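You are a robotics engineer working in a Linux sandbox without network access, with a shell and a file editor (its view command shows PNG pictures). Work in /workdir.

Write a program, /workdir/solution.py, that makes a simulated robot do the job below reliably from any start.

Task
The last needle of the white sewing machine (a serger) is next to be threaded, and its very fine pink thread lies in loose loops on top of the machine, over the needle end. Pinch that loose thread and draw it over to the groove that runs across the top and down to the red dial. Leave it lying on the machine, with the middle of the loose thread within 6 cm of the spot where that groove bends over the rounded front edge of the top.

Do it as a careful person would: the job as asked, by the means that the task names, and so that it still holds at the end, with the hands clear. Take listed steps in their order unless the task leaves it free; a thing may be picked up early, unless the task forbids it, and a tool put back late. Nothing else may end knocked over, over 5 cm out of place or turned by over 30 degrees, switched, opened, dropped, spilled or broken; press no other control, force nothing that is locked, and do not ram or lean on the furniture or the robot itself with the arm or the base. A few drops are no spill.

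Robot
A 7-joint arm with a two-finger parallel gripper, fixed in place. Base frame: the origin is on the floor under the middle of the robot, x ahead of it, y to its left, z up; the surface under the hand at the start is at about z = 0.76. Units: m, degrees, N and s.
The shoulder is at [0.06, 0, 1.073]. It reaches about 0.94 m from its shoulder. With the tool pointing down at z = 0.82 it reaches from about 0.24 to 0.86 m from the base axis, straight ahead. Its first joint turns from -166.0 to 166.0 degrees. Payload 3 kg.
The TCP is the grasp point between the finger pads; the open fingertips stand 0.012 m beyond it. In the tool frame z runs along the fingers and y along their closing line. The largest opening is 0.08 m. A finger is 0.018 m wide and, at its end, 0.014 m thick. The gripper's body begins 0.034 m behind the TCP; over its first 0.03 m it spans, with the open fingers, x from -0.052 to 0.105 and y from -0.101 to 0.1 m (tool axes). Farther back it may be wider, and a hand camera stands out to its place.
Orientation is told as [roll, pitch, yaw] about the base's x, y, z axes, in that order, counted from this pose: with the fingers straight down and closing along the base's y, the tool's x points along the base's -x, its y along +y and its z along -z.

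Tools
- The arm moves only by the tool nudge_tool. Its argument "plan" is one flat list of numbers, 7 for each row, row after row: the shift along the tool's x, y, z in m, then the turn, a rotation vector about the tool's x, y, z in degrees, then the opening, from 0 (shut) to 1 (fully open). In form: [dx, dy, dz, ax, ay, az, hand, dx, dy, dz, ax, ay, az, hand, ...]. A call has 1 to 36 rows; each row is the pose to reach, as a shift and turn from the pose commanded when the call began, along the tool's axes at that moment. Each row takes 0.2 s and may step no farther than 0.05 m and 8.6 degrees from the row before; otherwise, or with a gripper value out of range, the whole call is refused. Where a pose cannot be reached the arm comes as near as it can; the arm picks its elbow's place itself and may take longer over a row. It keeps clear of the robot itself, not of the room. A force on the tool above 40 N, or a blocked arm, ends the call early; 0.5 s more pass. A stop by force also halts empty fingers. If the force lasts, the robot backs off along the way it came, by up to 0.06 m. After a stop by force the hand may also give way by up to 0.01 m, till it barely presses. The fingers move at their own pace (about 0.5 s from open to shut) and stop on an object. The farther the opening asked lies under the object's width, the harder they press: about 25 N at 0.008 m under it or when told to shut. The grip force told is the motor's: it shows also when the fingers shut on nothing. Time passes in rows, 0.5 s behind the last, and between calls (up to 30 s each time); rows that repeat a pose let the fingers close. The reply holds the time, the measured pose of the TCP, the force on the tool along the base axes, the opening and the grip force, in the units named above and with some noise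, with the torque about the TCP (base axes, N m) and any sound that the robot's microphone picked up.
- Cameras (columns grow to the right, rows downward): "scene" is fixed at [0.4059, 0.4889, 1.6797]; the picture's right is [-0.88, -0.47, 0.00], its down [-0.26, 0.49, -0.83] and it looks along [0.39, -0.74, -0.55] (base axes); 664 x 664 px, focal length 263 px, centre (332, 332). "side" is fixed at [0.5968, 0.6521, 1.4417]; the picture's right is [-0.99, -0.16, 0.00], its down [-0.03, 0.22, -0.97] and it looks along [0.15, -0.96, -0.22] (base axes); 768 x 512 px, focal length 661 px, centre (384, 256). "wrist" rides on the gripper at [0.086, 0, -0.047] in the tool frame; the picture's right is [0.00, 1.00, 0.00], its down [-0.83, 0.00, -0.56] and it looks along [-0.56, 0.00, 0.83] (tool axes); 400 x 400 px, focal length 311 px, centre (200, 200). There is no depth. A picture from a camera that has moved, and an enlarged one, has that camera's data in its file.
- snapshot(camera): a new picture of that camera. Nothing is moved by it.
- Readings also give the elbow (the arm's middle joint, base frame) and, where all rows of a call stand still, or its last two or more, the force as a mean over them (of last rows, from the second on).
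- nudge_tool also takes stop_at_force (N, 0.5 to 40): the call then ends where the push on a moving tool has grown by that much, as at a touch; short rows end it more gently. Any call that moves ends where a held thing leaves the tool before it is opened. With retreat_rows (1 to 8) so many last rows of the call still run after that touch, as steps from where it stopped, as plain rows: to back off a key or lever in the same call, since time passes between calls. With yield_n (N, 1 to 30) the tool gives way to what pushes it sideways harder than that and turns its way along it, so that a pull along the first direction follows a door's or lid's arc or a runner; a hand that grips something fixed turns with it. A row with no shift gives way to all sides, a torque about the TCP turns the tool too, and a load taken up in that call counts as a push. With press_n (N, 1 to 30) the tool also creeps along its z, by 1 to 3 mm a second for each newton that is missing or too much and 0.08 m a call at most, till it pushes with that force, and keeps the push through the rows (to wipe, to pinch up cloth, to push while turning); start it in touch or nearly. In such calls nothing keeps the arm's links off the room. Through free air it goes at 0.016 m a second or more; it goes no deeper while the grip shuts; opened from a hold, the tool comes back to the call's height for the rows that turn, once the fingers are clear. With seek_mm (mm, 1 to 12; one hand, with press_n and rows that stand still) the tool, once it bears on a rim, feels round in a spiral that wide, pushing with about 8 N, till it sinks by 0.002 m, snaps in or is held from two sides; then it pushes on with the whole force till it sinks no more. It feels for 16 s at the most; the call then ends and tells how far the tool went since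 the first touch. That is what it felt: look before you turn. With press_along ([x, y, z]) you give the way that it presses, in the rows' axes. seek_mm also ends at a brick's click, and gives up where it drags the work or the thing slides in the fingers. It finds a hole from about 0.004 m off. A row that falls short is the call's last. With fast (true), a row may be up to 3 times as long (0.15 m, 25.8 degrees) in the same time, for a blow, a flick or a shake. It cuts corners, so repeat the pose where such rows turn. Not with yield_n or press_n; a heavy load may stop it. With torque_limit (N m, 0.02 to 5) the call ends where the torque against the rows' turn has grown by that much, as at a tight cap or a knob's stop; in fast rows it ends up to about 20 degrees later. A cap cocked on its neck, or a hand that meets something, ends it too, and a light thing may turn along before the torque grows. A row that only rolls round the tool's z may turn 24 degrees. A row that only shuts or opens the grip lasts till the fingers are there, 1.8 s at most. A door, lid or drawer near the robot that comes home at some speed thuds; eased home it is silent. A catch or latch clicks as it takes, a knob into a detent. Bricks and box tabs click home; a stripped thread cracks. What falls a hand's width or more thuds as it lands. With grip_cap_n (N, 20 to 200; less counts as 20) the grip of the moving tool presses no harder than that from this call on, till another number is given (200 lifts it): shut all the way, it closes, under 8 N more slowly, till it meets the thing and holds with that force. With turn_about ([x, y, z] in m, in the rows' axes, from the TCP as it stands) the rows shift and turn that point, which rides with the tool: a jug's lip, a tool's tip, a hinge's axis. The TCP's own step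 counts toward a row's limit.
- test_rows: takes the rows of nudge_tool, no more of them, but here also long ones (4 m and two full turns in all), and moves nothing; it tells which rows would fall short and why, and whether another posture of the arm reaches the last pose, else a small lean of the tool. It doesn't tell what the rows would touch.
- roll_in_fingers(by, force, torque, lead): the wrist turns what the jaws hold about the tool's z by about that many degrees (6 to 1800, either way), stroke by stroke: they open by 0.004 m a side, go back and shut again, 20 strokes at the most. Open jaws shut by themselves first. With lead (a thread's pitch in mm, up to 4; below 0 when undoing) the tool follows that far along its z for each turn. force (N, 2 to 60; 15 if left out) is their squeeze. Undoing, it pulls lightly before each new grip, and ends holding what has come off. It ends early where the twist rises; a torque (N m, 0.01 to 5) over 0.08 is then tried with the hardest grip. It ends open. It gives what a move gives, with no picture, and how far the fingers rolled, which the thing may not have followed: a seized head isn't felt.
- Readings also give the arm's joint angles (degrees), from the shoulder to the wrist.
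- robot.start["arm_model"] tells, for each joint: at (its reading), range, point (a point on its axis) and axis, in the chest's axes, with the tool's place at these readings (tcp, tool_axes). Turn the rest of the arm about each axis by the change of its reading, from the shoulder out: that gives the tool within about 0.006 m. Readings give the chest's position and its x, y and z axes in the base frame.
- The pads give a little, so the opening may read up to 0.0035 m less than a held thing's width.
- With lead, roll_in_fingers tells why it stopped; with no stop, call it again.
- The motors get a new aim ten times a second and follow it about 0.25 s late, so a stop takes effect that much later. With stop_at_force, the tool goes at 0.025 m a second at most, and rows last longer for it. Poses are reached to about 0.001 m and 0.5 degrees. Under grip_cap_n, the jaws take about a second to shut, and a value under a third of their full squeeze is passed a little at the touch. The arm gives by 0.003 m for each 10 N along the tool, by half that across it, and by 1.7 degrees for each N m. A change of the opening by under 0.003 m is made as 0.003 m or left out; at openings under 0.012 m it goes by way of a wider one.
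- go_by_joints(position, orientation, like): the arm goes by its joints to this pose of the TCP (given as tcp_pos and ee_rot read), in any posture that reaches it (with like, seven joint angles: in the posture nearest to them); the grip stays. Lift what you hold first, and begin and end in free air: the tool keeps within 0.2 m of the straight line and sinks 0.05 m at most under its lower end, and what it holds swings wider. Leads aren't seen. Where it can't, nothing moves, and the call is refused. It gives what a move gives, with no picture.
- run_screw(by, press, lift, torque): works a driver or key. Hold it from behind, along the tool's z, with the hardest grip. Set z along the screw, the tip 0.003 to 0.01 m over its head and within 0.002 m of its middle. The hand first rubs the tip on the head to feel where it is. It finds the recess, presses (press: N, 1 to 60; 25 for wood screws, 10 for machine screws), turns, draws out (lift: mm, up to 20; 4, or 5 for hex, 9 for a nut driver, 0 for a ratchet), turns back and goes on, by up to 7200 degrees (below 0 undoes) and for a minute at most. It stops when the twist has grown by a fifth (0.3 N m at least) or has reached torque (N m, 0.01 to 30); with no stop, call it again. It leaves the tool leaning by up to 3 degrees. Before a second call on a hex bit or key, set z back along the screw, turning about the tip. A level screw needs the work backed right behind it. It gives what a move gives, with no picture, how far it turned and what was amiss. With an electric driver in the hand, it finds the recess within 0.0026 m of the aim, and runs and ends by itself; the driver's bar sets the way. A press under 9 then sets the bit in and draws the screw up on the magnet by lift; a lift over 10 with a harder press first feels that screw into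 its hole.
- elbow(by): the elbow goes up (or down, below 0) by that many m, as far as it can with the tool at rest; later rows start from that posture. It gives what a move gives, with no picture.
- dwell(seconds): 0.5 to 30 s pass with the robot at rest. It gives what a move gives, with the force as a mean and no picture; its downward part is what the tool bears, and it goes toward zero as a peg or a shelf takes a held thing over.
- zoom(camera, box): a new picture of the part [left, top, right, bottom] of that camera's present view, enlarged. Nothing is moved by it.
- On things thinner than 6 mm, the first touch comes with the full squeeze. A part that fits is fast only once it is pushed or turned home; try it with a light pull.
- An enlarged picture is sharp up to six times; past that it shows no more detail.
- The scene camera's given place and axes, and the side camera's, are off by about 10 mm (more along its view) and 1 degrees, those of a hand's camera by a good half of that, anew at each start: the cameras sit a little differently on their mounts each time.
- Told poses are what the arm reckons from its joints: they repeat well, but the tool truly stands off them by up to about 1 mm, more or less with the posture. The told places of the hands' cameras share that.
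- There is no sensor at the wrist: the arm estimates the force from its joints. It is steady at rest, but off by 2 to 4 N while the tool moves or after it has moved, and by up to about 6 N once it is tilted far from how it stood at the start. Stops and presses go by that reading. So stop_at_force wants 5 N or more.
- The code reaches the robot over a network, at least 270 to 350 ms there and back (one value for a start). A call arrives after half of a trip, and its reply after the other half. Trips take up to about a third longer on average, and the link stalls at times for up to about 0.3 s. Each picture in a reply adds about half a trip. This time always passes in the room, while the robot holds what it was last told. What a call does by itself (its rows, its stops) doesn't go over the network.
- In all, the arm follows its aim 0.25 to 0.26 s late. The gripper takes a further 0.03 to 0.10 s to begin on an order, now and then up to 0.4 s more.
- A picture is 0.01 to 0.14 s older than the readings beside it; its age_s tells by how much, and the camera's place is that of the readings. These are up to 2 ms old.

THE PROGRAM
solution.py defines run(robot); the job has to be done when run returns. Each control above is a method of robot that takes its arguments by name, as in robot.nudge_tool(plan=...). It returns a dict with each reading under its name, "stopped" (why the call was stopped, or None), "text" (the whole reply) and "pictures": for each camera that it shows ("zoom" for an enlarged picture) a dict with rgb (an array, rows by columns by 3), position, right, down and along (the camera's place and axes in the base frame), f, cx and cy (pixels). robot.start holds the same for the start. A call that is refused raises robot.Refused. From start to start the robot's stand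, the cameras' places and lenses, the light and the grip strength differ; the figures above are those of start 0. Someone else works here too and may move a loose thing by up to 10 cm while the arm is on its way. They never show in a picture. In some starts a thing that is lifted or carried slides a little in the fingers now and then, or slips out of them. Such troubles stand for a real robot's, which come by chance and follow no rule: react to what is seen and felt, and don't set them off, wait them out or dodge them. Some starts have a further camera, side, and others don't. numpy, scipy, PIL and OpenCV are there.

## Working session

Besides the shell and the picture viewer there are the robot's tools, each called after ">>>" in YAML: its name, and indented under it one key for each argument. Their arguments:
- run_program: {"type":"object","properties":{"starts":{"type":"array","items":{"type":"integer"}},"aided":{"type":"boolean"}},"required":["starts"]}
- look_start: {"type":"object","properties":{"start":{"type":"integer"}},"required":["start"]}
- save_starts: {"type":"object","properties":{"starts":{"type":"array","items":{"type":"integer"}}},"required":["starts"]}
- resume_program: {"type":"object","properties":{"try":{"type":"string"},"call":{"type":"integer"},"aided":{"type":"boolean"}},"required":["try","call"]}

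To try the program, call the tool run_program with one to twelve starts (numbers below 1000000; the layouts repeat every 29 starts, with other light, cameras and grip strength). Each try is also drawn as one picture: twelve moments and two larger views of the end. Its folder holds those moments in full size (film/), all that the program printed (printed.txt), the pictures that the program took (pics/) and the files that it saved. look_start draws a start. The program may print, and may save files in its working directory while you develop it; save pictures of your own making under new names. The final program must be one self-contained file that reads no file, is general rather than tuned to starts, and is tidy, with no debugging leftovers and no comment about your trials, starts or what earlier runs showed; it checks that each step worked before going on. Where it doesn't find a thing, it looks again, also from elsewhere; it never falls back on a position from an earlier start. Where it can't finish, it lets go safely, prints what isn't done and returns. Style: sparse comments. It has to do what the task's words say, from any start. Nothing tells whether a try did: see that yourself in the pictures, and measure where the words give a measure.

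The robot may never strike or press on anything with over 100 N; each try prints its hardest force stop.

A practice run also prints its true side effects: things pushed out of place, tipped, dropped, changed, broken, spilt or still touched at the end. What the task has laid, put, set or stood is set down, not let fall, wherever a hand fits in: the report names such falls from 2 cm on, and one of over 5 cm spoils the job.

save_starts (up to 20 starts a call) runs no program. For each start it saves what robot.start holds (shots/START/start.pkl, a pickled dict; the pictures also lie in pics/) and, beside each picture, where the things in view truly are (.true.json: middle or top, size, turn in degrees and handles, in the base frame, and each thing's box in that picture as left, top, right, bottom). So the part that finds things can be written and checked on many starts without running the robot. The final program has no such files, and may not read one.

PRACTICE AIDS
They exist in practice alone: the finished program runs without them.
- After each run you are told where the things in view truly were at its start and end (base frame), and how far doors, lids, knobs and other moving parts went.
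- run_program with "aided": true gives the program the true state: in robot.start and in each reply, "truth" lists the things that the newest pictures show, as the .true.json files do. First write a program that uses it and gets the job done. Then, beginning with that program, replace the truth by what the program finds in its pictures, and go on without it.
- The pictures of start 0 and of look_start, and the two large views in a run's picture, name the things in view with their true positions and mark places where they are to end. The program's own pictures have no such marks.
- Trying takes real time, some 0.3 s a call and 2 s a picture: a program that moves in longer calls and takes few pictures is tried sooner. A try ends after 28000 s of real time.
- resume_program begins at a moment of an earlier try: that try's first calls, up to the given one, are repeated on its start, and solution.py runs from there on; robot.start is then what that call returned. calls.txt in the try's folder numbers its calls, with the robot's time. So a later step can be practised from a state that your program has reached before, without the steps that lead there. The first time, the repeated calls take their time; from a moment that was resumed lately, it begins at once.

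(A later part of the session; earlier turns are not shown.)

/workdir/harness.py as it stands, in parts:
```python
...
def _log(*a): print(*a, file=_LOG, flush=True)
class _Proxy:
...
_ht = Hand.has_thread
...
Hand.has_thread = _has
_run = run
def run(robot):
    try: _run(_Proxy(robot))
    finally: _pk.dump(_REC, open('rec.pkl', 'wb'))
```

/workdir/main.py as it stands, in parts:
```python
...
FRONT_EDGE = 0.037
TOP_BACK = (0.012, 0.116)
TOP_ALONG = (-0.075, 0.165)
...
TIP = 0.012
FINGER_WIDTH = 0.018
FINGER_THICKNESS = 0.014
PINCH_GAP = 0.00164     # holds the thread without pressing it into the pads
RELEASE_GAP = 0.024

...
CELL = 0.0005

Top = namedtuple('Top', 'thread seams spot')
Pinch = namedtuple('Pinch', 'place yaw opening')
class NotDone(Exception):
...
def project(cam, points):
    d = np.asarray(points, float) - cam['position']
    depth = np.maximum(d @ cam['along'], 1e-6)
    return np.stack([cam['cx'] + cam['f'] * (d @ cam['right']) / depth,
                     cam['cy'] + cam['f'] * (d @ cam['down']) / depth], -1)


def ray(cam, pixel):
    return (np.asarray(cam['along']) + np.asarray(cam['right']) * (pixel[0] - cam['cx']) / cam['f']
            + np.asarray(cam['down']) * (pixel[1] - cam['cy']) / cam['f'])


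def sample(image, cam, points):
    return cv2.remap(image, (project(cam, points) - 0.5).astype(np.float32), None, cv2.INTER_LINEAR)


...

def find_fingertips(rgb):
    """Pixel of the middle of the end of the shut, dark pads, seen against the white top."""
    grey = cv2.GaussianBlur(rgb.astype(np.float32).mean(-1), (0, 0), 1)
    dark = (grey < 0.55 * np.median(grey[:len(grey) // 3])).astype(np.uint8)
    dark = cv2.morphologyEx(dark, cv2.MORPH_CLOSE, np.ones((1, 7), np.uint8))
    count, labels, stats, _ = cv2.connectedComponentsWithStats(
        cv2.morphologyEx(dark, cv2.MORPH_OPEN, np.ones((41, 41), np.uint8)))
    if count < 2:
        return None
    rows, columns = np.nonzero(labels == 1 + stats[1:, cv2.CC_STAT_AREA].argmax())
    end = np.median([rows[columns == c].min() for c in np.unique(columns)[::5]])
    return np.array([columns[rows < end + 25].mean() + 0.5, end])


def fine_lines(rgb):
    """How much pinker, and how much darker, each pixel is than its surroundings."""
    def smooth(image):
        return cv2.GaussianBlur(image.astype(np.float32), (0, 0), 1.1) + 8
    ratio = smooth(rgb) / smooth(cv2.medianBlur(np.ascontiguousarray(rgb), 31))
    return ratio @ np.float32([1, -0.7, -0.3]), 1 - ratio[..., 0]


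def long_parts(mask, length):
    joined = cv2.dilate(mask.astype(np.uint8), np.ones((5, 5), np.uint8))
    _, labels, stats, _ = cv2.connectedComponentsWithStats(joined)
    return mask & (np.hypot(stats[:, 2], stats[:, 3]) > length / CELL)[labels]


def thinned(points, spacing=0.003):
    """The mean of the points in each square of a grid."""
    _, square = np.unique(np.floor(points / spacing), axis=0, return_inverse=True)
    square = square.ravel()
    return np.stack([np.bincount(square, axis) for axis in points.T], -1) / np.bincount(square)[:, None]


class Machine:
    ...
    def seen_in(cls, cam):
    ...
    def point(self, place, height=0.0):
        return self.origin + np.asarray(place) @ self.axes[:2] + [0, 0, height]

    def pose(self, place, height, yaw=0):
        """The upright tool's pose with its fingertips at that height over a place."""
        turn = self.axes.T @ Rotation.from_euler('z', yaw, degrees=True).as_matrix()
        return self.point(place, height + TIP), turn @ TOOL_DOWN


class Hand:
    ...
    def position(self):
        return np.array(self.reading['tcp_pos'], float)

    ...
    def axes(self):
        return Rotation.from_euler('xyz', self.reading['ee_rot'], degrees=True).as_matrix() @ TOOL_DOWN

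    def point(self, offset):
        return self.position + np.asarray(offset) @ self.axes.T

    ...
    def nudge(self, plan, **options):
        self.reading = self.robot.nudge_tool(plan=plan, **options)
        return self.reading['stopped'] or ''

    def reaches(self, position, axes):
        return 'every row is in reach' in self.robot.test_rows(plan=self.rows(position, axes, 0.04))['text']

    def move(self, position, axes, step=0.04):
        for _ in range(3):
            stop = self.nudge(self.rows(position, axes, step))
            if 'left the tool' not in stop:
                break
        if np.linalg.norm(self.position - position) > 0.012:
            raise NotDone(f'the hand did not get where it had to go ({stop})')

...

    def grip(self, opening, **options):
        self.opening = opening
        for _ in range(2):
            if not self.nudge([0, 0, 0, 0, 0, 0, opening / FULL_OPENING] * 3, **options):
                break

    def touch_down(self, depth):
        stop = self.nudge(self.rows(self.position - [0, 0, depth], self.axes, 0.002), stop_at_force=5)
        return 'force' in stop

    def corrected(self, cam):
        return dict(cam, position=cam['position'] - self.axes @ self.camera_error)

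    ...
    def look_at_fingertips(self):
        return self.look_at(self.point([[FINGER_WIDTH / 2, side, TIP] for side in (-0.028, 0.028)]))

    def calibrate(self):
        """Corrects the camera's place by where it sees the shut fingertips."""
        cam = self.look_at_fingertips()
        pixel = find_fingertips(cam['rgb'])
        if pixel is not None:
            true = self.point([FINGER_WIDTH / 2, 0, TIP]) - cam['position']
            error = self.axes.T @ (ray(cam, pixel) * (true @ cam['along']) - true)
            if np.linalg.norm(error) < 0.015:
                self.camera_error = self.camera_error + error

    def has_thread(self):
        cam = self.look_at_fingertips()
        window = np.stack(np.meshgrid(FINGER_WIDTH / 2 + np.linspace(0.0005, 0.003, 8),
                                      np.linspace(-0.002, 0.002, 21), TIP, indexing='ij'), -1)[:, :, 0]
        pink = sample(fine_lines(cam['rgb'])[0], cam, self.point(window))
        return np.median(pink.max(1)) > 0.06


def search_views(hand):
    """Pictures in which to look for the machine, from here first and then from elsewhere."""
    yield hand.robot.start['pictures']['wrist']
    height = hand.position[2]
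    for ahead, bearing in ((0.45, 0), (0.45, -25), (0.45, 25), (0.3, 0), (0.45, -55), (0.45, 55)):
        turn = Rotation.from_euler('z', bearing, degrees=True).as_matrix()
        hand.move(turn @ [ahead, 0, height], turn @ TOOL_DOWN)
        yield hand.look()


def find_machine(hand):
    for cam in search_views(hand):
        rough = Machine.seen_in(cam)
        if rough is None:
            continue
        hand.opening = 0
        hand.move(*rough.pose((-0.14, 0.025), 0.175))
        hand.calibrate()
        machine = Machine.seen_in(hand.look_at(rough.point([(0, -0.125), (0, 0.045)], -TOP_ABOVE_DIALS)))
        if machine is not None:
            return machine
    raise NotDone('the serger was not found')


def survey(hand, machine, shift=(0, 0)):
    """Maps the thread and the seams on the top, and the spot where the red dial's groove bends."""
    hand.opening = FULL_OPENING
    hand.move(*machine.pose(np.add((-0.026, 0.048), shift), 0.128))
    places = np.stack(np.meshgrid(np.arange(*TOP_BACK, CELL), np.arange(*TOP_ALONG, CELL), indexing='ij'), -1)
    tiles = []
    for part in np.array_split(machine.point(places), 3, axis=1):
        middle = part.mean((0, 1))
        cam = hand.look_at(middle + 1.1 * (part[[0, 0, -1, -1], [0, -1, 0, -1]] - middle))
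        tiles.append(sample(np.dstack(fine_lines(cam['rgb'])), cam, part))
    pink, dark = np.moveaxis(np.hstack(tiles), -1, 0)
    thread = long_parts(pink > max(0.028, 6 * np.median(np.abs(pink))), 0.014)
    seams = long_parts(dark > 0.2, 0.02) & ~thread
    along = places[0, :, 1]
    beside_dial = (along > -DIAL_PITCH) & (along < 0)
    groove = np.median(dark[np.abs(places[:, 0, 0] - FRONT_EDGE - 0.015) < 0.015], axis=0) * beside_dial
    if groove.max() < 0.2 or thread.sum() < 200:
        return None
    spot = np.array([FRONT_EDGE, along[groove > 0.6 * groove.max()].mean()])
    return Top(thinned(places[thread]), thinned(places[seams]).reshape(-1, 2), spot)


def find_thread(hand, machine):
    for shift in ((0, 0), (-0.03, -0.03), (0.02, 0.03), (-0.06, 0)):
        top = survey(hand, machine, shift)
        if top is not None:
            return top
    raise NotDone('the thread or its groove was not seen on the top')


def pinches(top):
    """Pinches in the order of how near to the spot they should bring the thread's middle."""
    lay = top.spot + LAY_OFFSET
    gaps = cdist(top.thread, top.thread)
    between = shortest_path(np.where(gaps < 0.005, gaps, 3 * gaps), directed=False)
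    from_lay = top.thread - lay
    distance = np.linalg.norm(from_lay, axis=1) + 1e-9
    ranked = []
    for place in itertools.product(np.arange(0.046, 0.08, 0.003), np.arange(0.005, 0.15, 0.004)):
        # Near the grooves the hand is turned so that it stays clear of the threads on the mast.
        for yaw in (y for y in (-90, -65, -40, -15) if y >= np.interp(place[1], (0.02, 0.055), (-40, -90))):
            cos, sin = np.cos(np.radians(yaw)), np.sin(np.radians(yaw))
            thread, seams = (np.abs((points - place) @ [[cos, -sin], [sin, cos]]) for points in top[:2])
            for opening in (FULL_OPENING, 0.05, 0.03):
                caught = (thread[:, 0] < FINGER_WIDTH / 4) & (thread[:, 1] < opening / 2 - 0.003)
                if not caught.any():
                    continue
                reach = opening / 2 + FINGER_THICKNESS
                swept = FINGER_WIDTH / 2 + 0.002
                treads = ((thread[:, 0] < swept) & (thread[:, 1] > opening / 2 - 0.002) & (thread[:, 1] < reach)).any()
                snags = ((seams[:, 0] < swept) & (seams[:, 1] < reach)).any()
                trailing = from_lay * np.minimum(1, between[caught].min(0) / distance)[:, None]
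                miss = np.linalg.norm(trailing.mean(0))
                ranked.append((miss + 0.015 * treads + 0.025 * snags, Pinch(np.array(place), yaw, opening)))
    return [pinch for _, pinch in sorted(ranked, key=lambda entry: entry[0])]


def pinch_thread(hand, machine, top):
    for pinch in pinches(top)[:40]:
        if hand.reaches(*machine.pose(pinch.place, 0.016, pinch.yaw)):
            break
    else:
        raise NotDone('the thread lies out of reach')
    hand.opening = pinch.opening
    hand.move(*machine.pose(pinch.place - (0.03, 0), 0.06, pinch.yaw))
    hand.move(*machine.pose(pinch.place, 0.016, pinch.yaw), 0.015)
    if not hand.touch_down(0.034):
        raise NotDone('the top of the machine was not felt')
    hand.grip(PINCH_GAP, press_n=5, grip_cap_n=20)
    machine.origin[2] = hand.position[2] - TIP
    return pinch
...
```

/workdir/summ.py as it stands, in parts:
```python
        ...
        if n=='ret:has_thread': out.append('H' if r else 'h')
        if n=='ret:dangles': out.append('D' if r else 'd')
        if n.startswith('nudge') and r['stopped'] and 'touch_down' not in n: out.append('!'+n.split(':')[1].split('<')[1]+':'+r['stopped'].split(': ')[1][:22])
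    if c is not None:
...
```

View /workdir/pics/a.png

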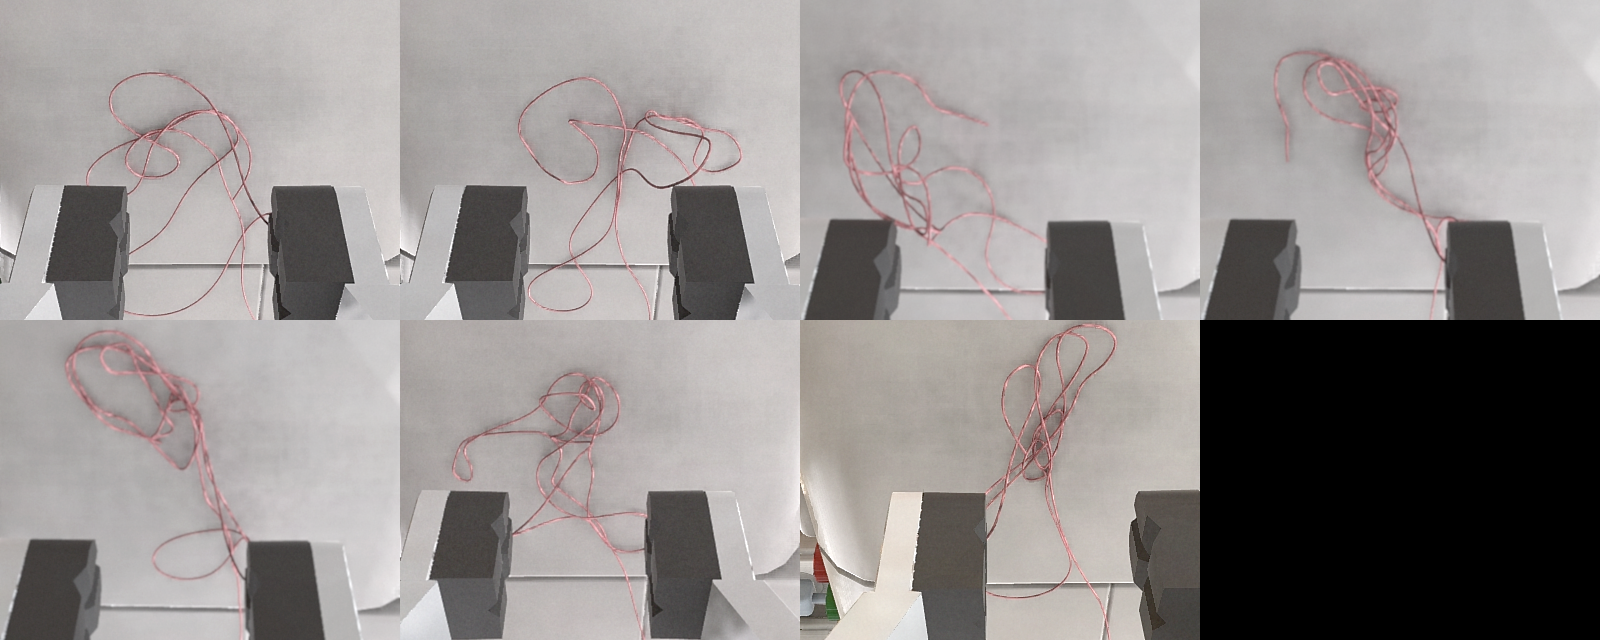

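```bash
cd /workdir && cat > t3.py <<'E'
import pickle,glob,numpy as np,cv2
from main import *
np.set_printoptions(precision=1,suppress=True,linewidth=160)
def find_pads(rgb):
    grey = cv2.GaussianBlur(rgb.astype(np.float32).mean(-1), (0, 0), 1)
    middle = cv2.blur(grey, (41, 41))[150:330, 100:300].min()
    dark = (grey < 1.45 * middle + 4).astype(np.uint8)
    dark = cv2.morphologyEx(dark, cv2.MORPH_CLOSE, np.ones((1, 7), np.uint8))
    count, labels, stats, _ = cv2.connectedComponentsWithStats(cv2.morphologyEx(dark, cv2.MORPH_OPEN, np.ones((41, 41), np.uint8)))
    pads = labels == 1 + stats[1:, cv2.CC_STAT_AREA].argmax()
    end = np.median(pads.argmax(0)[pads.any(0)])
    rows, columns = np.nonzero(pads[int(end) + 8:int(end) + 28])
    return np.array([columns.mean() + 0.5, end]), len(rows) / 20, middle
class Rb: pass
for W in (None,0.0161,0.0166):
  E=[]
  for d in sorted(glob.glob('runs/01[67]*')):
    R=pickle.load(open(d+'/rec.pkl','rb'))
    rb=Rb(); rb.start=R[0][2]; h=Hand(rb); h.reading=R[1][2]
    c=np.array([t for t in rb.start['truth'] if t['name']=='serger'][0]['centre'])+[-0.105,0.03,0.0697]
    cam=R[2][2]['pictures']['zoom']; px,w,mid=find_pads(cam['rgb'])
    true=h.point([0.009,0,TIP])-cam['position']; depth=true@cam['along']
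    err=ray(cam,px)*(depth if W is None else W*cam['f']/w)-true
    c2=R[3][2]['pictures']['zoom']
    raw=Machine.seen_in(c2).origin-c
    E.append((raw-err)*1000)
    if W is None: print(d[-2:],px,round(w,1),round(mid),'width mm',round(w*depth/cam['f']*1000,2),'raw',raw*1000,'cor',E[-1], 'along',round(raw@cam['along']*1000,1))
  print(W,np.mean(E,0),np.std(E,0),np.abs(E).max(0))
E
python3 t3.py
```

```text
25 [211.4 217. ] 120.1 14 width mm 16.73 raw [5.6 2.3 1.5] cor [3.7 0.3 0.2] along 1.9
26 [182.3 203. ] 119.8 12 width mm 16.64 raw [-2.1 -3.3 -1.2] cor [-2.1 -0.8 -1.2] along -0.2
27 [209.8 185. ] 120.5 14 width mm 16.74 raw [-1.9  0.7  0.4] cor [ 0.  -0.7  1.7] along -1.4
28 [236.1 278. ] 124.7 16 width mm 17.47 raw [9.1 4.2 8.2] cor [ 0.  -0.7  2. ] along -1.6
29 [214.2 260. ] 123.8 14 width mm 17.28 raw [5.  4.  5.1] cor [-1.8  2.1  0.4] along -1.3
30 [227.5 276. ] 114.6 16 width mm 16.03 raw [11.   6.  -0.6] cor [ 2.2  2.4 -6.6] along 6.8
31 [199.2 243. ] 119.8 19 width mm 16.76 raw [ 2.8 -3.3  2. ] cor [-2.  -3.4 -1.3] along -0.1
32 [194.5 178. ] 126.0 16 width mm 17.54 raw [-3.3  1.1  0.2] cor [-0.4  2.4  2.2] along -2.0
33 [231.8 223. ] 118.3 13 width mm 16.63 raw [-0.3  2.  -0.3] cor [-2.9 -2.6 -2.1] along 0.1
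34 [212.2 185. ] 119.1 14 width mm 16.5 raw [-1.6  1.1 -3.1] cor [-0.  -0.2 -2. ] along 1.6
35 [206.4 217. ] 122.1 10 width mm 17.14 raw [ 0.  -1.1  2.3] cor [-1.5 -1.9  1.2] along -1.9
36 [193.6 270. ] 118.8 15 width mm 16.53 raw [8.8 0.5 2.4] cor [ 1.1  1.2 -2.8] along 2.9
37 [185.5 255. ] 145.7 13 width mm 20.15 raw [-10.1  -4.5  13.4] cor [-15.5  -1.1   9.7] along -16.7
None [-1.5 -0.2  0.1] [4.4 1.8 3.6] [15.5  3.4  9.7]
0.0161 [ 3.  -0.2 -3. ] [2.2 1.8 1.4] [6.8 3.4 6.4]
0.0166 [ 0.6 -0.2 -1.3] [2.2 1.8 1.4] [4.4 3.4 4.7]
```

```bash
cd /workdir && python3 - <<'E'
s=open('main.py').read()
a=s.index('def find_fingertips'); b=s.index('def fine_lines')
s=s[:a]+'''def find_pads(rgb):
    """Middle and width, in pixels, of the end of the two shut pads: the darkest block in the picture."""
    grey = cv2.GaussianBlur(rgb.astype(np.float32).mean(-1), (0, 0), 1)
    size = len(grey)
    level = cv2.blur(grey, (41, 41))[3 * size // 8:7 * size // 8, size // 4:3 * size // 4].min()
    dark = cv2.morphologyEx((grey < 1.45 * level + 4).astype(np.uint8), cv2.MORPH_CLOSE, np.ones((1, 7), np.uint8))
    count, labels, stats, _ = cv2.connectedComponentsWithStats(
        cv2.morphologyEx(dark, cv2.MORPH_OPEN, np.ones((41, 41), np.uint8)))
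    if count < 2:
        return None
    pads = labels == 1 + stats[1:, cv2.CC_STAT_AREA].argmax()
    end = int(np.median(pads.argmax(0)[pads.any(0)]))
    columns = np.nonzero(pads[end + 8:end + 28])[1]
    return (columns.mean() + 0.5, end), len(columns) / 20


'''+s[b:]
a=s.index('    def calibrate'); b=s.index('def search_views')
s=s[:a]+'''    def calibrate(self):
        """Corrects the camera's place by where, and how large, it sees the shut fingertips."""
        cam = self.look_at_fingertips()
        pads = find_pads(cam['rgb'])
        if pads is None:
            return False
        seen = cam['position'] + ray(cam, pads[0]) * PADS_WIDTH * cam['f'] / pads[1]
        error = self.axes.T @ (seen - self.point([FINGER_WIDTH / 2, 0, TIP]))
        if np.linalg.norm(error) > 0.03:
            return False
        self.camera_error = self.camera_error + error
        return True

    def thread_near_tips(self, across, before, behind):
        """Length of pink seen in a window about the fingertips."""
        cam = self.look_at_fingertips()
        x, y = np.meshgrid(np.arange(-behind, before, CELL / 4), np.arange(-across, across, CELL / 4), indexing='ij')
        window = self.point([FINGER_WIDTH / 2, 0, TIP]) + y[..., None] * cam['right'] - x[..., None] * cam['down']
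        return sample(fine_lines(cam['rgb'])[0], cam, window)


'''+s[b:]
s=s.replace("FINGER_THICKNESS = 0.014\n","FINGER_THICKNESS = 0.014\nPADS_WIDTH = 0.0168\n")
open('main.py','w').write(s)
E
cat > t4.py <<'E'
import pickle,glob,numpy as np,cv2,sys
from main import *
class Rb:
    def zoom(s,**k): return s.next
out={'hold':[],'dang':[]}
for d in sorted(glob.glob('runs/01[67]*')):
    R=pickle.load(open(d+'/rec.pkl','rb'))
    rb=Rb(); rb.start=R[0][2]; h=Hand(rb); k=0
    for i,(n,kw,r) in enumerate(R):
        if n.startswith('nudge'): h.reading=r
        if not n.startswith('zoom'): continue
        rb.next=r; top=[t for t in r['truth'] if t['name']=='pink thread']; top=top[0]['top_z'] if top else 0
        if 'calibrate' in n: h.calibrate()
        if 'has_thread' in n:
            p=h.thread_near_tips(0.003,0.003,0.0)
            out['hold'].append((top>1.087,d[-2:],i,round(float(np.median(p.max(1))),2),round(float((p>0.06).sum()*(CELL/4*1000)**2),1)))
        if 'let_go' in n:
            k+=1
            if k%2: continue
            p=h.thread_near_tips(0.02,0.003,0.012)
            out['dang'].append((top>1.095,d[-2:],i,[round(float((p>t).sum()*(CELL/4*1000)**2),1) for t in (0.06,0.1,0.15)]))
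print('held',sorted([x[1:] for x in out['hold'] if x[0]],key=lambda x:x[2])[:8])
print('empty',[x[1:] for x in out['hold'] if not x[0]])
print('dang',[x[1:] for x in out['dang'] if x[0]])
print('free',[x[1:] for x in out['dang'] if not x[0]])
E
python3 t4.py
```

```text
held [('30', 17, 0.04, 0.8), ('33', 20, 0.04, 0.4), ('25', 23, 0.08, 1.2), ('26', 23, 0.08, 1.1), ('29', 20, 0.08, 1.8), ('30', 20, 0.09, 1.3), ('27', 23, 0.1, 1.3), ('29', 23, 0.1, 1.6)]
empty [('28', 43, 0.0, 0.0), ('28', 46, 0.0, 0.0), ('28', 49, 0.01, 0.0), ('28', 69, 0.0, 0.0), ('28', 72, 0.17, 1.9), ('28', 75, 0.01, 0.0), ('31', 43, 0.01, 0.0), ('31', 46, 0.01, 0.0), ('31', 49, 0.01, 0.5), ('37', 43, 0.01, 0.0), ('37', 46, 0.01, 0.0), ('37', 49, 0.02, 0.7)]
dang [('28', 30, [8.6, 2.3, 0.0]), ('32', 30, [4.6, 1.0, 0.0]), ('36', 30, [3.4, 0.3, 0.0]), ('37', 30, [8.0, 3.5, 1.7])]
free [('25', 30, [0.0, 0.0, 0.0]), ('26', 30, [0.8, 0.0, 0.0]), ('27', 30, [1.5, 0.0, 0.0]), ('28', 56, [0.7, 0.0, 0.0]), ('28', 82, [0.7, 0.0, 0.0]), ('29', 30, [0.3, 0.0, 0.0]), ('30', 30, [0.0, 0.0, 0.0]), ('31', 30, [0.7, 0.0, 0.0]), ('31', 56, [0.7, 0.0, 0.0]), ('33', 30, [0.0, 0.0, 0.0]), ('34', 30, [4.2, 0.3, 0.0]), ('35', 30, [1.1, 0.0, 0.0]), ('37', 56, [1.5, 0.0, 0.0])]
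```

```bash
cd /workdir && python3 - <<'E'
import pickle,numpy as np,cv2
ims=[]
for s,i in ((32,30),(36,30),(34,30),(27,30),(33,20)):
    R=pickle.load(open(f'runs/017_start{s}/rec.pkl','rb')); rgb=R[i][2]['pictures']['zoom']['rgb']
    sm=lambda im: cv2.GaussianBlur(im.astype(np.float32),(0,0),1.1)+8
    p=np.log(sm(rgb)/sm(cv2.medianBlur(rgb,31)))@np.float32([1,-0.7,-0.3])
    im=np.clip((rgb/np.percentile(rgb,85))**0.7*200,0,255).astype(np.uint8)
    ims.append(np.vstack([im[110:370,40:360],np.repeat(np.clip(p/0.2*255,0,255).astype(np.uint8)[...,None],3,-1)[110:370,40:360]]))
cv2.imwrite('pics/a.png',np.hstack(ims)[...,::-1])
E
```

```text
(no output)
```

View /workdir/pics/a.png

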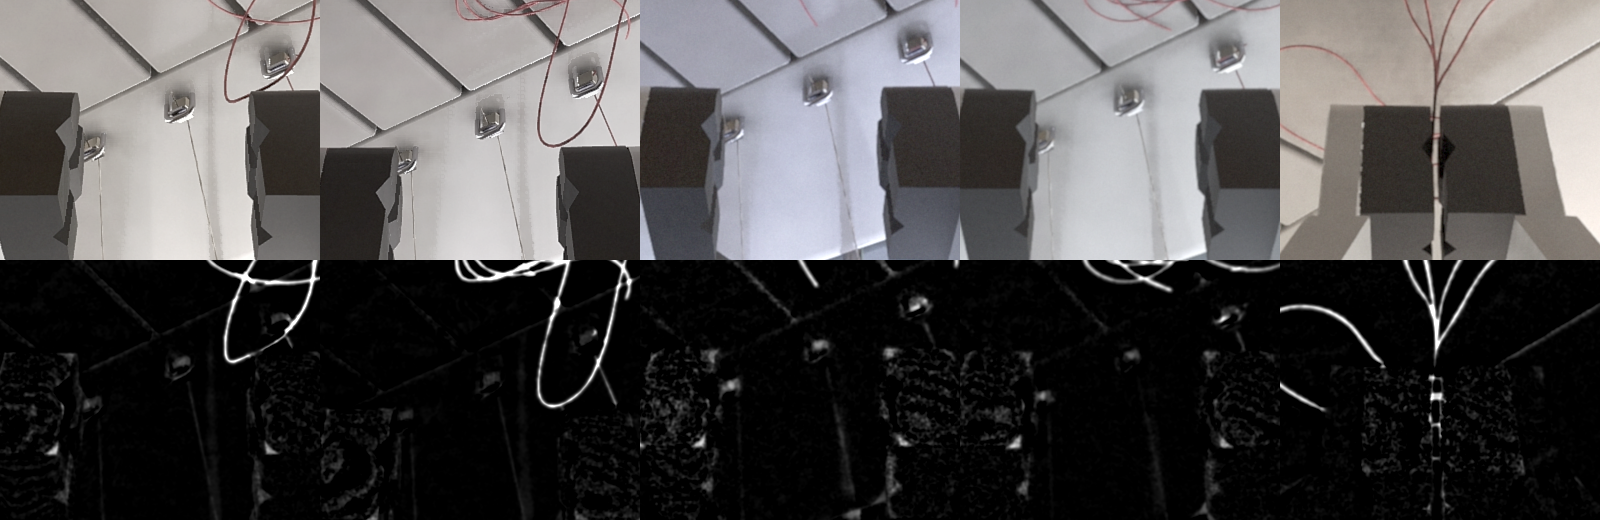

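```bash
cd /workdir && python3 - <<'E'
s=open('main.py').read()
def between(a,b,new):
    global s
    i=s.index(a); j=s.index(b,i) if b else len(s)
    s=s[:i]+new+s[j:]
between('TOP_BACK =','Top = namedtuple','''TOP_BACK = (0.012, 0.113)
TOP_ALONG = (-0.075, 0.162)

# The gripper.
TOOL_DOWN = np.diag([-1.0, 1.0, -1.0])
FULL_OPENING = 0.08
TIP = 0.012
FINGER_WIDTH = 0.018
FINGER_THICKNESS = 0.014
PADS_WIDTH = 0.0168
GATHER_GAP = 0.0055
PINCH_GAP = 0.002       # holds the thread without pressing it into the pads
RELEASE_GAP = 0.024

# The job.
CARRY_HEIGHT = 0.018
LAY_HEIGHT = 0.006
CHECK_HEIGHT = 0.042
LAY_OFFSET = np.array([0.026, -0.005])    # behind the rounded edge, so that no loop slides off
LAY_YAW = -42                             # keeps the hand clear of the threads that rise to the mast
TOLERANCE = 0.06
GOOD_ENOUGH = 0.05
ATTEMPTS = 5
CELL = 0.0005

''')
between('def fine_lines','def thinned','''def fine_lines(rgb):
    """How much pinker, and how much darker, each pixel is than its surroundings."""
    def smooth(image):
        return cv2.GaussianBlur(image.astype(np.float32), (0, 0), 1.1) + 8
    ratio = smooth(rgb) / smooth(cv2.medianBlur(np.ascontiguousarray(rgb), 31))
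    pink = np.log(ratio) @ np.float32([1, -0.7, -0.3])
    wide = cv2.morphologyEx(np.maximum(pink, 0), cv2.MORPH_OPEN, np.ones((9, 9), np.uint8))
    return pink - wide, 1 - ratio[..., 0]


def strands(strength, weak, strong, length):
    """The parts over the weak level that are at least that many pixels long and in places strong."""
    mask = strength > weak
    count, labels, stats, _ = cv2.connectedComponentsWithStats(
        cv2.dilate(mask.astype(np.uint8), np.ones((5, 5), np.uint8)))
    keep = (np.hypot(stats[:, 2], stats[:, 3]) > length) & (np.bincount(labels[strength > strong], minlength=count) > 10)
    return mask & keep[labels]


''')
between('    def move(','    def grip(','''    def go(self, position, axes, step=0.04, **options):
        """Moves in a straight line and tells whether the hand arrived."""
        for _ in range(3):
            if 'left the tool' not in self.nudge(self.rows(position, axes, step), **options):
                break
        return np.linalg.norm(self.position - position) < 0.012

    def move(self, position, axes, step=0.04):
        if not self.go(position, axes, step):
            raise NotDone(f"the hand was held up on its way ({self.reading['stopped']})")

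''')
between('    def thread_near_tips','def search_views','''    def thread_at_tips(self, across, beyond, level):
        """The area, in square mm, of the strands seen about the fingertips."""
        cam = self.look_at_fingertips()
        tips = self.point([FINGER_WIDTH / 2, 0, TIP])
        scale = cam['f'] / ((tips - cam['position']) @ cam['along'])
        rows, columns = np.nonzero(strands(fine_lines(cam['rgb'])[0], level, 1.25 * level, 0.006 * scale))
        right, down = ((np.stack([columns, rows], -1) - project(cam, tips)) / scale).T
        return np.count_nonzero((np.abs(right) < across) & (down > -beyond) & (down < 0.012)) * (1000 / scale) ** 2

    def holds_thread(self):
        return self.thread_at_tips(0.004, 0.004, 0.09) > 0.4

    def trails_thread(self):
        return self.thread_at_tips(RELEASE_GAP / 2 + 0.01, 0.004, 0.15) > 0.8

    def withdraw(self):
        self.grip(max(self.opening, RELEASE_GAP))
        self.go(self.position + [-0.01, 0, 0.04], self.axes, 0.01)
        self.go(self.position + [-0.06, 0, 0.06], self.axes, 0.02)


''')
s=s.replace('''        hand.calibrate()
        machine =''','''        if not hand.calibrate():
            hand.move(*rough.pose((-0.165, 0.025), 0.175))
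            hand.calibrate()
        machine =''')
between('    thread = long_parts','    along = places','''    noise = 1.5 * np.median(np.abs(pink))
    thread = strands(pink * (1 - np.clip(dark, 0, 1)), max(0.026, 4 * noise), max(0.05, 7 * noise), 0.014 / CELL)
    seams = strands(dark, 0.2, 0.3, 0.02 / CELL) & ~thread
''')
between('def pinches','','''def pinches(top):
    """Pinches, the best first: those that bring most thread along, on a smooth and free part of the top."""
    from_lay = top.thread - top.spot - LAY_OFFSET
    distance = np.linalg.norm(from_lay, axis=1) + 1e-9
    gaps = cdist(top.thread, top.thread)
    along_thread = shortest_path(np.where(gaps < 0.005, gaps, 3 * gaps), directed=False)
    swept = FINGER_WIDTH / 2 + 0.002
    ranked = []
    for place in itertools.product(np.arange(0.046, 0.08, 0.002), np.arange(0.005, 0.15, 0.004)):
        for yaw in (-90, -65, LAY_YAW, -15):
            if yaw < np.interp(place[1], (0.02, 0.055), (LAY_YAW, -90)):
                continue
            cos, sin = np.cos(np.radians(yaw)), np.sin(np.radians(yaw))
            thread, seams = (np.abs((points - place) @ [[cos, -sin], [sin, cos]]) for points in (top.thread, top.seams))
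            for opening in (FULL_OPENING, 0.05, 0.03):
                caught = (thread[:, 0] < FINGER_WIDTH / 4) & (thread[:, 1] < opening / 2 - 0.003)
                if not caught.any():
                    continue
                from_finger = np.abs(thread - (0, (opening + FINGER_THICKNESS) / 2))
                clearance = (from_finger - (FINGER_WIDTH / 2, FINGER_THICKNESS / 2)).max(1).min()
                treads = np.clip(1 - clearance / 0.008, 0, 1)
                snags = ((seams[:, 0] < swept) & (seams[:, 1] < opening / 2 + FINGER_THICKNESS)).any()
                trailing = from_lay * np.minimum(1, along_thread[caught].min(0) / distance)[:, None]
                cost = np.linalg.norm(trailing.mean(0)) + 0.015 * treads + 0.025 * snags
                ranked.append((cost, Pinch(np.array(place), yaw, opening)))
    return [pinch for _, pinch in sorted(ranked, key=lambda entry: entry[0])]


def pinch_thread(hand, machine, top):
    for pinch in pinches(top)[:40]:
        if hand.reaches(*machine.pose(pinch.place, CARRY_HEIGHT, pinch.yaw)):
            break
    else:
        raise NotDone('the thread lies out of reach')
    hand.opening = pinch.opening
    hand.move(*machine.pose(pinch.place - (0.03, 0), 0.06, pinch.yaw))
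    hand.move(*machine.pose(pinch.place, CARRY_HEIGHT, pinch.yaw), 0.015)
    if not hand.touch_down(2 * CARRY_HEIGHT):
        raise NotDone('the top of the machine was not felt')
    hand.grip(GATHER_GAP, press_n=5, grip_cap_n=20)
    hand.grip(PINCH_GAP, press_n=3)
    machine.origin[2] = hand.position[2] - TIP
    return pinch


def draw_over(hand, machine, pinch, lay):
    """Draws the thread towards the groove and sets it down; it stops early if it snags or is lost."""
    for way, turn in ((0.2, 0), (0.55, 0.9), (0.85, 1), (1, 1)):
        place = pinch.place + way * (lay - pinch.place)
        yaw = pinch.yaw + turn * (LAY_YAW - pinch.yaw)
        if way == 1:
            break
        if not hand.go(*machine.pose(place, CARRY_HEIGHT, yaw), 0.005, stop_at_force=12):
            place = machine.place_of(hand.position)
            break
        if not hand.holds_thread():
            hand.move(*machine.pose(place, LAY_HEIGHT, yaw), 0.004)
            hand.withdraw()
            return
    let_go(hand, machine, place, yaw)


def let_go(hand, machine, place, yaw):
    """Opens the fingers just over the top, and frees them of a strand that clings to a pad."""
    hand.move(*machine.pose(place, LAY_HEIGHT, yaw), 0.004)
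    for remedy in ('pinch', 'press', 'wipe') * 3 + (None,):
        hand.grip(RELEASE_GAP)
        hand.move(*machine.pose(place, CHECK_HEIGHT, yaw), 0.01)
        if not hand.trails_thread() or remedy is None:
            return
        hand.move(*machine.pose(place, LAY_HEIGHT, yaw), 0.01)
        if remedy == 'pinch':
            hand.grip(PINCH_GAP)
        elif remedy == 'press':
            hand.touch_down(2 * LAY_HEIGHT)
            hand.grip(RELEASE_GAP, press_n=15)
        else:
            hand.grip(GATHER_GAP)
            hand.touch_down(2 * LAY_HEIGHT)
            hand.grip(RELEASE_GAP, press_n=8)


def move_thread(hand):
    machine = find_machine(hand)
    top = find_thread(hand, machine)
    length = len(top.thread)
    for _ in range(ATTEMPTS):
        pinch = pinch_thread(hand, machine, top)
        draw_over(hand, machine, pinch, top.spot + LAY_OFFSET)
        top = find_thread(hand, machine)
        if len(top.thread) < 0.35 * length:
            raise NotDone('most of the thread no longer lies on the top')
        miss = np.linalg.norm(top.thread.mean(0) - top.spot)
        if miss < GOOD_ENOUGH:
            break
    if miss > TOLERANCE:
        raise NotDone(f'the middle of the thread is still {100 * miss:.1f} cm from the bend of the groove')
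    return miss


def run(robot):
    hand = Hand(robot)
    try:
        miss = move_thread(hand)
        print(f'Done: the middle of the thread lies {100 * miss:.1f} cm from the bend of the groove.')
    except (NotDone, robot.Refused) as trouble:
        print(f'Not done: {trouble}.')
        hand.withdraw()
''')
s=s.replace('''    def pose(self, place''','''    def place_of(self, point):
        return self.axes[:2] @ (point - self.origin)

    def pose(self, place''')
open('main.py','w').write(s)
h=open('harness.py').read()
i=h.index('_ht = '); j=h.index('_run = run')
h=h[:i]+'''_ht = Hand.thread_at_tips
def _has(s, across, *a):
    r = _ht(s, across, *a); top = [t['top_z'] for t in s.reading.get('truth') or [] if t['name'] == 'pink thread']
    _log('## tips', across, r, top); _REC.append(('ret:tips', {}, (across, float(r), top))); return r
Hand.thread_at_tips = _has
'''+h[j:]
h=h.replace("    try: _run(_Proxy(robot))\n","""    try:
        _run(_Proxy(robot))
        if robot.start.get('truth'):
            h = Hand(robot); h.reading = robot.dwell(seconds=1)
            h.go(h.position + [-0.25, 0.2, 0.12], Rotation.from_euler('z', -120, degrees=True).as_matrix() @ TOOL_DOWN); robot.zoom(camera='wrist', box=[0, 0, 40, 40])
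""")
open('harness.py','w').write(h)
m=open('summ.py').read()
m=m.replace("        if n=='ret:dangles': out.append('D' if r else 'd')\n","        if n=='ret:tips': out.append(('H' if r[0]<0.01 else 'D')+f'{r[1]:.1f}'+('*' if r[2] and r[2][0]>(1.087 if r[0]<0.01 else 1.1) else ''))\n        if n.startswith('nudge') and 'grip<pinch' in n and r['grasp_force']>10: out.append('FULL')\n")
open('summ.py','w').write(m)
E
cat > t4.py <<'E'
import pickle,glob,numpy as np,cv2,sys
import main
from main import *
class Rb:
    def zoom(s,**k): return s.next.pop(0)
out={'hold':[],'dang':[]}
for d in sorted(glob.glob(sys.argv[1])):
    R=pickle.load(open(d+'/rec.pkl','rb'))
    rb=Rb(); rb.start=R[0][2]; h=Hand(rb); k=0; h.move=lambda *a:None; skip=0; line=[d[-2:]]
    for i,(n,kw,r) in enumerate(R):
        if n.startswith('nudge'): h.reading=r
        if not n.startswith('zoom'): continue
        if skip: skip-=1; continue
        rb.next=[r]; tr=[t for t in r['truth'] if t['name']=='pink thread']; top=tr[0]['top_z'] if tr else 0
        if 'calibrate' in n: h.calibrate()
        elif 'find_machine' in n: m=Machine.seen_in(h.corrected(r['pictures']['zoom']))
        if 'survey' in n:
            rb.next=[x[2] for x in R[i:i+3]]; skip=2; t=survey(h,m)
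            line.append('None' if t is None else f"{len(t.thread)}:{np.round((m.point(t.thread.mean(0))-tr[0]['centre'])[:2]*1000).astype(int).tolist()}")
            if len(line)==2: p=pinches(t)[0]; line.append(str((p.place.round(3).tolist(),p.yaw,p.opening))); m.origin[2]=1.0747
        if 'has_thread' in n: out['hold'].append((top>1.087,d[-2:],i,round(float(h.thread_at_tips(0.004,0.004,0.09)),1)))
        if 'let_go' in n:
            k+=1
            if k%2==0: out['dang'].append((top>1.095,d[-2:],i,round(float(h.thread_at_tips(0.022,0.004,0.15)),1)))
    print(*line)
print('held',sorted([x[3] for x in out['hold'] if x[0]])[:8])
print('empty',[x[3] for x in out['hold'] if not x[0]])
print('dang',[x[1:] for x in out['dang'] if x[0]])
print('free',[x[3] for x in out['dang'] if not x[0]])
E
python3 t4.py 'runs/01[67]*'
```

```text
25 302:[0, 3] ([0.068, 0.109], -90, 0.08) 212:[-1, 3]
26 281:[-6, 1] ([0.072, 0.109], -90, 0.08) 203:[-7, 4]
27 291:[-3, 1] ([0.07, 0.109], -90, 0.08) 208:[-3, 3]
28 315:[1, 3] ([0.068, 0.109], -90, 0.08) 187:[75, 19] 77:[44, -38] 50:[46, -32]
29 288:[0, 4] ([0.07, 0.109], -90, 0.08) 195:[-2, 4]
30 282:[-3, 5] ([0.07, 0.097], -90, 0.08) 215:[-6, 7]
31 208:[-12, 4] ([0.056, 0.097], -65, 0.08) 194:[-4, 1] 199:[-3, 1]
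32 298:[1, 4] ([0.07, 0.109], -90, 0.08) 230:[1, 5]
33 288:[-5, 0] ([0.072, 0.109], -90, 0.08) 175:[-6, 3]
34 291:[-5, -1] ([0.072, 0.105], -90, 0.08) 204:[-3, 3]
35 286:[-1, 1] ([0.07, 0.109], -90, 0.08) 190:[-2, 4]
36 295:[-2, 3] ([0.072, 0.109], -90, 0.08) 165:[5, -2]
37 272:[-6, 1] ([0.072, 0.105], -90, 0.08) 180:[69, 28] 44:[42, -76]
held [1.3, 1.4, 1.6, 1.6, 1.8, 2.0, 2.3, 2.8]
empty [0.0, 0.0, 0.0, 0.0, 2.6, 0.0, 0.0, 0.0, 2.2, 0.0, 0.0, 2.4]
dang [('28', 30, 6.2), ('32', 30, 2.3), ('36', 30, 1.4), ('37', 30, 2.9)]
free [0.0, 0.0, 0.0, 0.0, 0.0, 0.0, 0.0, 0.0, 0.0, 0.0, 0.0, 0.0, 0.0]
```

```bash
cd /workdir && sed -i 's/max(0.026, 4 \* noise), max(0.05, 7 \* noise)/max(0.018, 4 * noise), max(0.035, 7 * noise)/' main.py && cat > t5.py <<'E'
import pickle,glob,numpy as np,cv2,sys
import main
from main import *
class Rb:
    def zoom(s,**k): return s.next.pop(0)
ims=[]; orig=main.strands
def spy(st,w,s,l):
    m=orig(st,w,s,l)
    if w<0.15 and st.shape[1]>420:
        g=np.clip(st/0.06*160,0,160).astype(np.uint8); im=np.dstack([g,g,g]); im[m]=(60,60,255); cv2.putText(im,f'{name} {w:.3f}',(2,14),0,.5,(0,255,255)); ims.append(im)
    return m
main.strands=spy
for spec in sys.argv[1:]:
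    d=glob.glob(f'runs/{spec}')[0]; name=d.split('start')[1]
    R=pickle.load(open(d+'/rec.pkl','rb'))
    rb=Rb(); rb.start=R[0][2]; h=Hand(rb); h.move=lambda *a:None; skip=0; k=0
    for i,(n,kw,r) in enumerate(R):
        if n.startswith('nudge'): h.reading=r
        if not n.startswith('zoom'): continue
        if skip: skip-=1; continue
        rb.next=[r]
        if 'calibrate' in n: h.calibrate()
        elif 'find_machine' in n: m=Machine.seen_in(h.corrected(r['pictures']['zoom']))
        if 'survey' in n and k<2: k+=1; rb.next=[x[2] for x in R[i:i+3]]; skip=2; t=survey(h,m); m.origin[2]=1.0747
while len(ims)%4: ims.append(ims[0]*0)
cv2.imwrite('pics/a.png',cv2.resize(np.vstack([np.hstack(ims[i:i+4]) for i in range(0,len(ims),4)]),None,fx=.8,fy=.8,interpolation=cv2.INTER_AREA))
E
python3 t5.py 017_start{31,26,37,33,34,30}; python3 t4.py 'runs/01[67]*' | head -13
```

```text
25 326:[0, 3] ([0.068, 0.109], -90, 0.08) 220:[-2, 3]
26 312:[-5, 1] ([0.074, 0.097], -90, 0.08) 211:[-6, 4]
27 310:[-2, 2] ([0.07, 0.109], -90, 0.08) 216:[-4, 3]
28 335:[0, 2] ([0.068, 0.109], -90, 0.08) 194:[75, 19] 80:[44, -38] 50:[46, -32]
29 304:[0, 3] ([0.07, 0.109], -90, 0.08) 208:[-1, 4]
30 334:[-2, 5] ([0.072, 0.109], -90, 0.08) 228:[-6, 7]
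31 300:[-3, -3] ([0.072, 0.109], -90, 0.08) 205:[-3, 1] 208:[-2, 1]
32 312:[1, 4] ([0.07, 0.109], -90, 0.08) 240:[2, 4]
33 325:[-5, -1] ([0.072, 0.109], -90, 0.08) 181:[-6, 4]
34 310:[-4, 0] ([0.072, 0.105], -90, 0.08) 227:[-6, 1]
35 309:[0, 1] ([0.07, 0.109], -90, 0.08) 200:[-1, 3]
36 314:[-2, 4] ([0.072, 0.109], -90, 0.08) 170:[4, -2]
37 316:[-4, 0] ([0.072, 0.105], -90, 0.08) 185:[70, 28] 61:[54, -88]
```

View /workdir/pics/a.png

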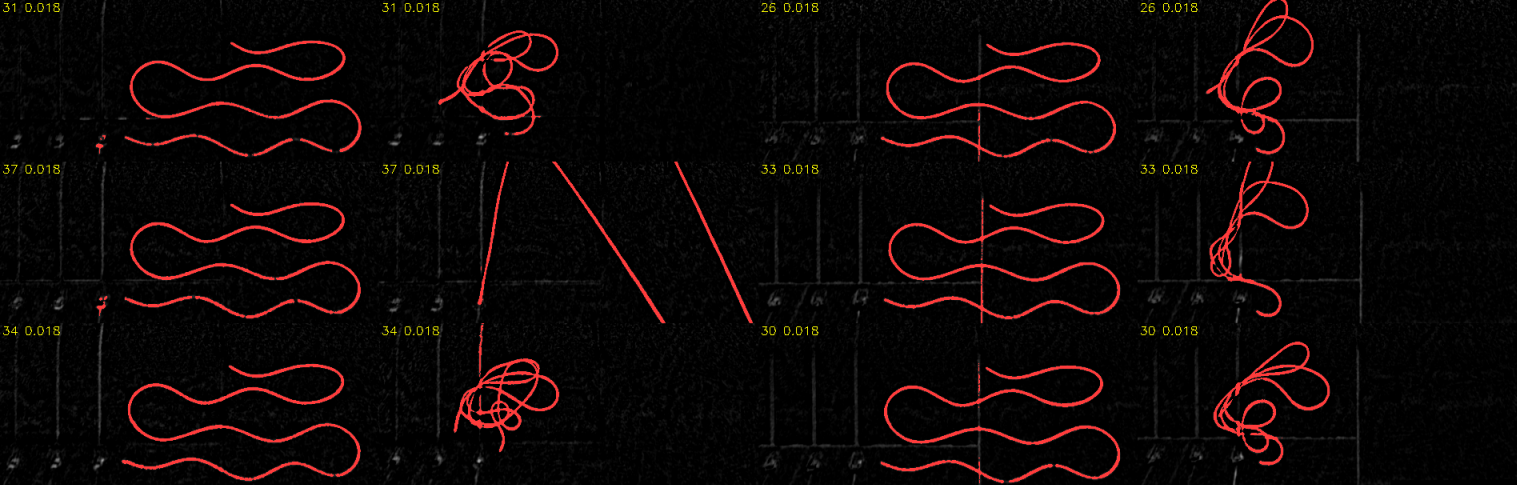

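```bash
cd /workdir && python3 - <<'E'
s=open('main.py').read()
s=s.replace('''    thread = strands(pink * (1 - np.clip(dark, 0, 1)), max(0.018''','''    pink = pink - 0.1 * np.clip(dark - 0.15, 0, 1)
    thread = strands(pink, max(0.018''')
open('main.py','w').write(s)
E
python3 t4.py 'runs/01[67]*' | head -13 | cut -c1-70; cat main.py harness.py > solution.py; python3 -c "import solution"
```

```text
25 318:[-1, 4] ([0.068, 0.109], -90, 0.08) 221:[-2, 3]
26 299:[-5, 1] ([0.072, 0.109], -90, 0.08) 212:[-6, 4]
27 312:[-2, 2] ([0.07, 0.109], -90, 0.08) 213:[-4, 3]
28 335:[0, 2] ([0.068, 0.109], -90, 0.08) 194:[75, 19] 78:[43, -37] 50
29 305:[0, 3] ([0.07, 0.109], -90, 0.08) 207:[-1, 4]
30 318:[-1, 6] ([0.072, 0.109], -90, 0.08) 227:[-6, 7]
31 298:[-3, 0] ([0.072, 0.109], -90, 0.08) 206:[-3, 1] 211:[-2, 1]
32 312:[1, 4] ([0.07, 0.109], -90, 0.08) 234:[1, 5]
33 316:[-5, 0] ([0.072, 0.109], -90, 0.08) 181:[-6, 4]
34 310:[-4, 0] ([0.072, 0.105], -90, 0.08) 206:[-4, 3]
35 307:[-1, 2] ([0.07, 0.109], -90, 0.08) 193:[-2, 4]
36 314:[-2, 4] ([0.072, 0.109], -90, 0.08) 170:[4, -2]
37 317:[-4, 0] ([0.072, 0.105], -90, 0.08) 183:[70, 29] 61:[54, -88]
```

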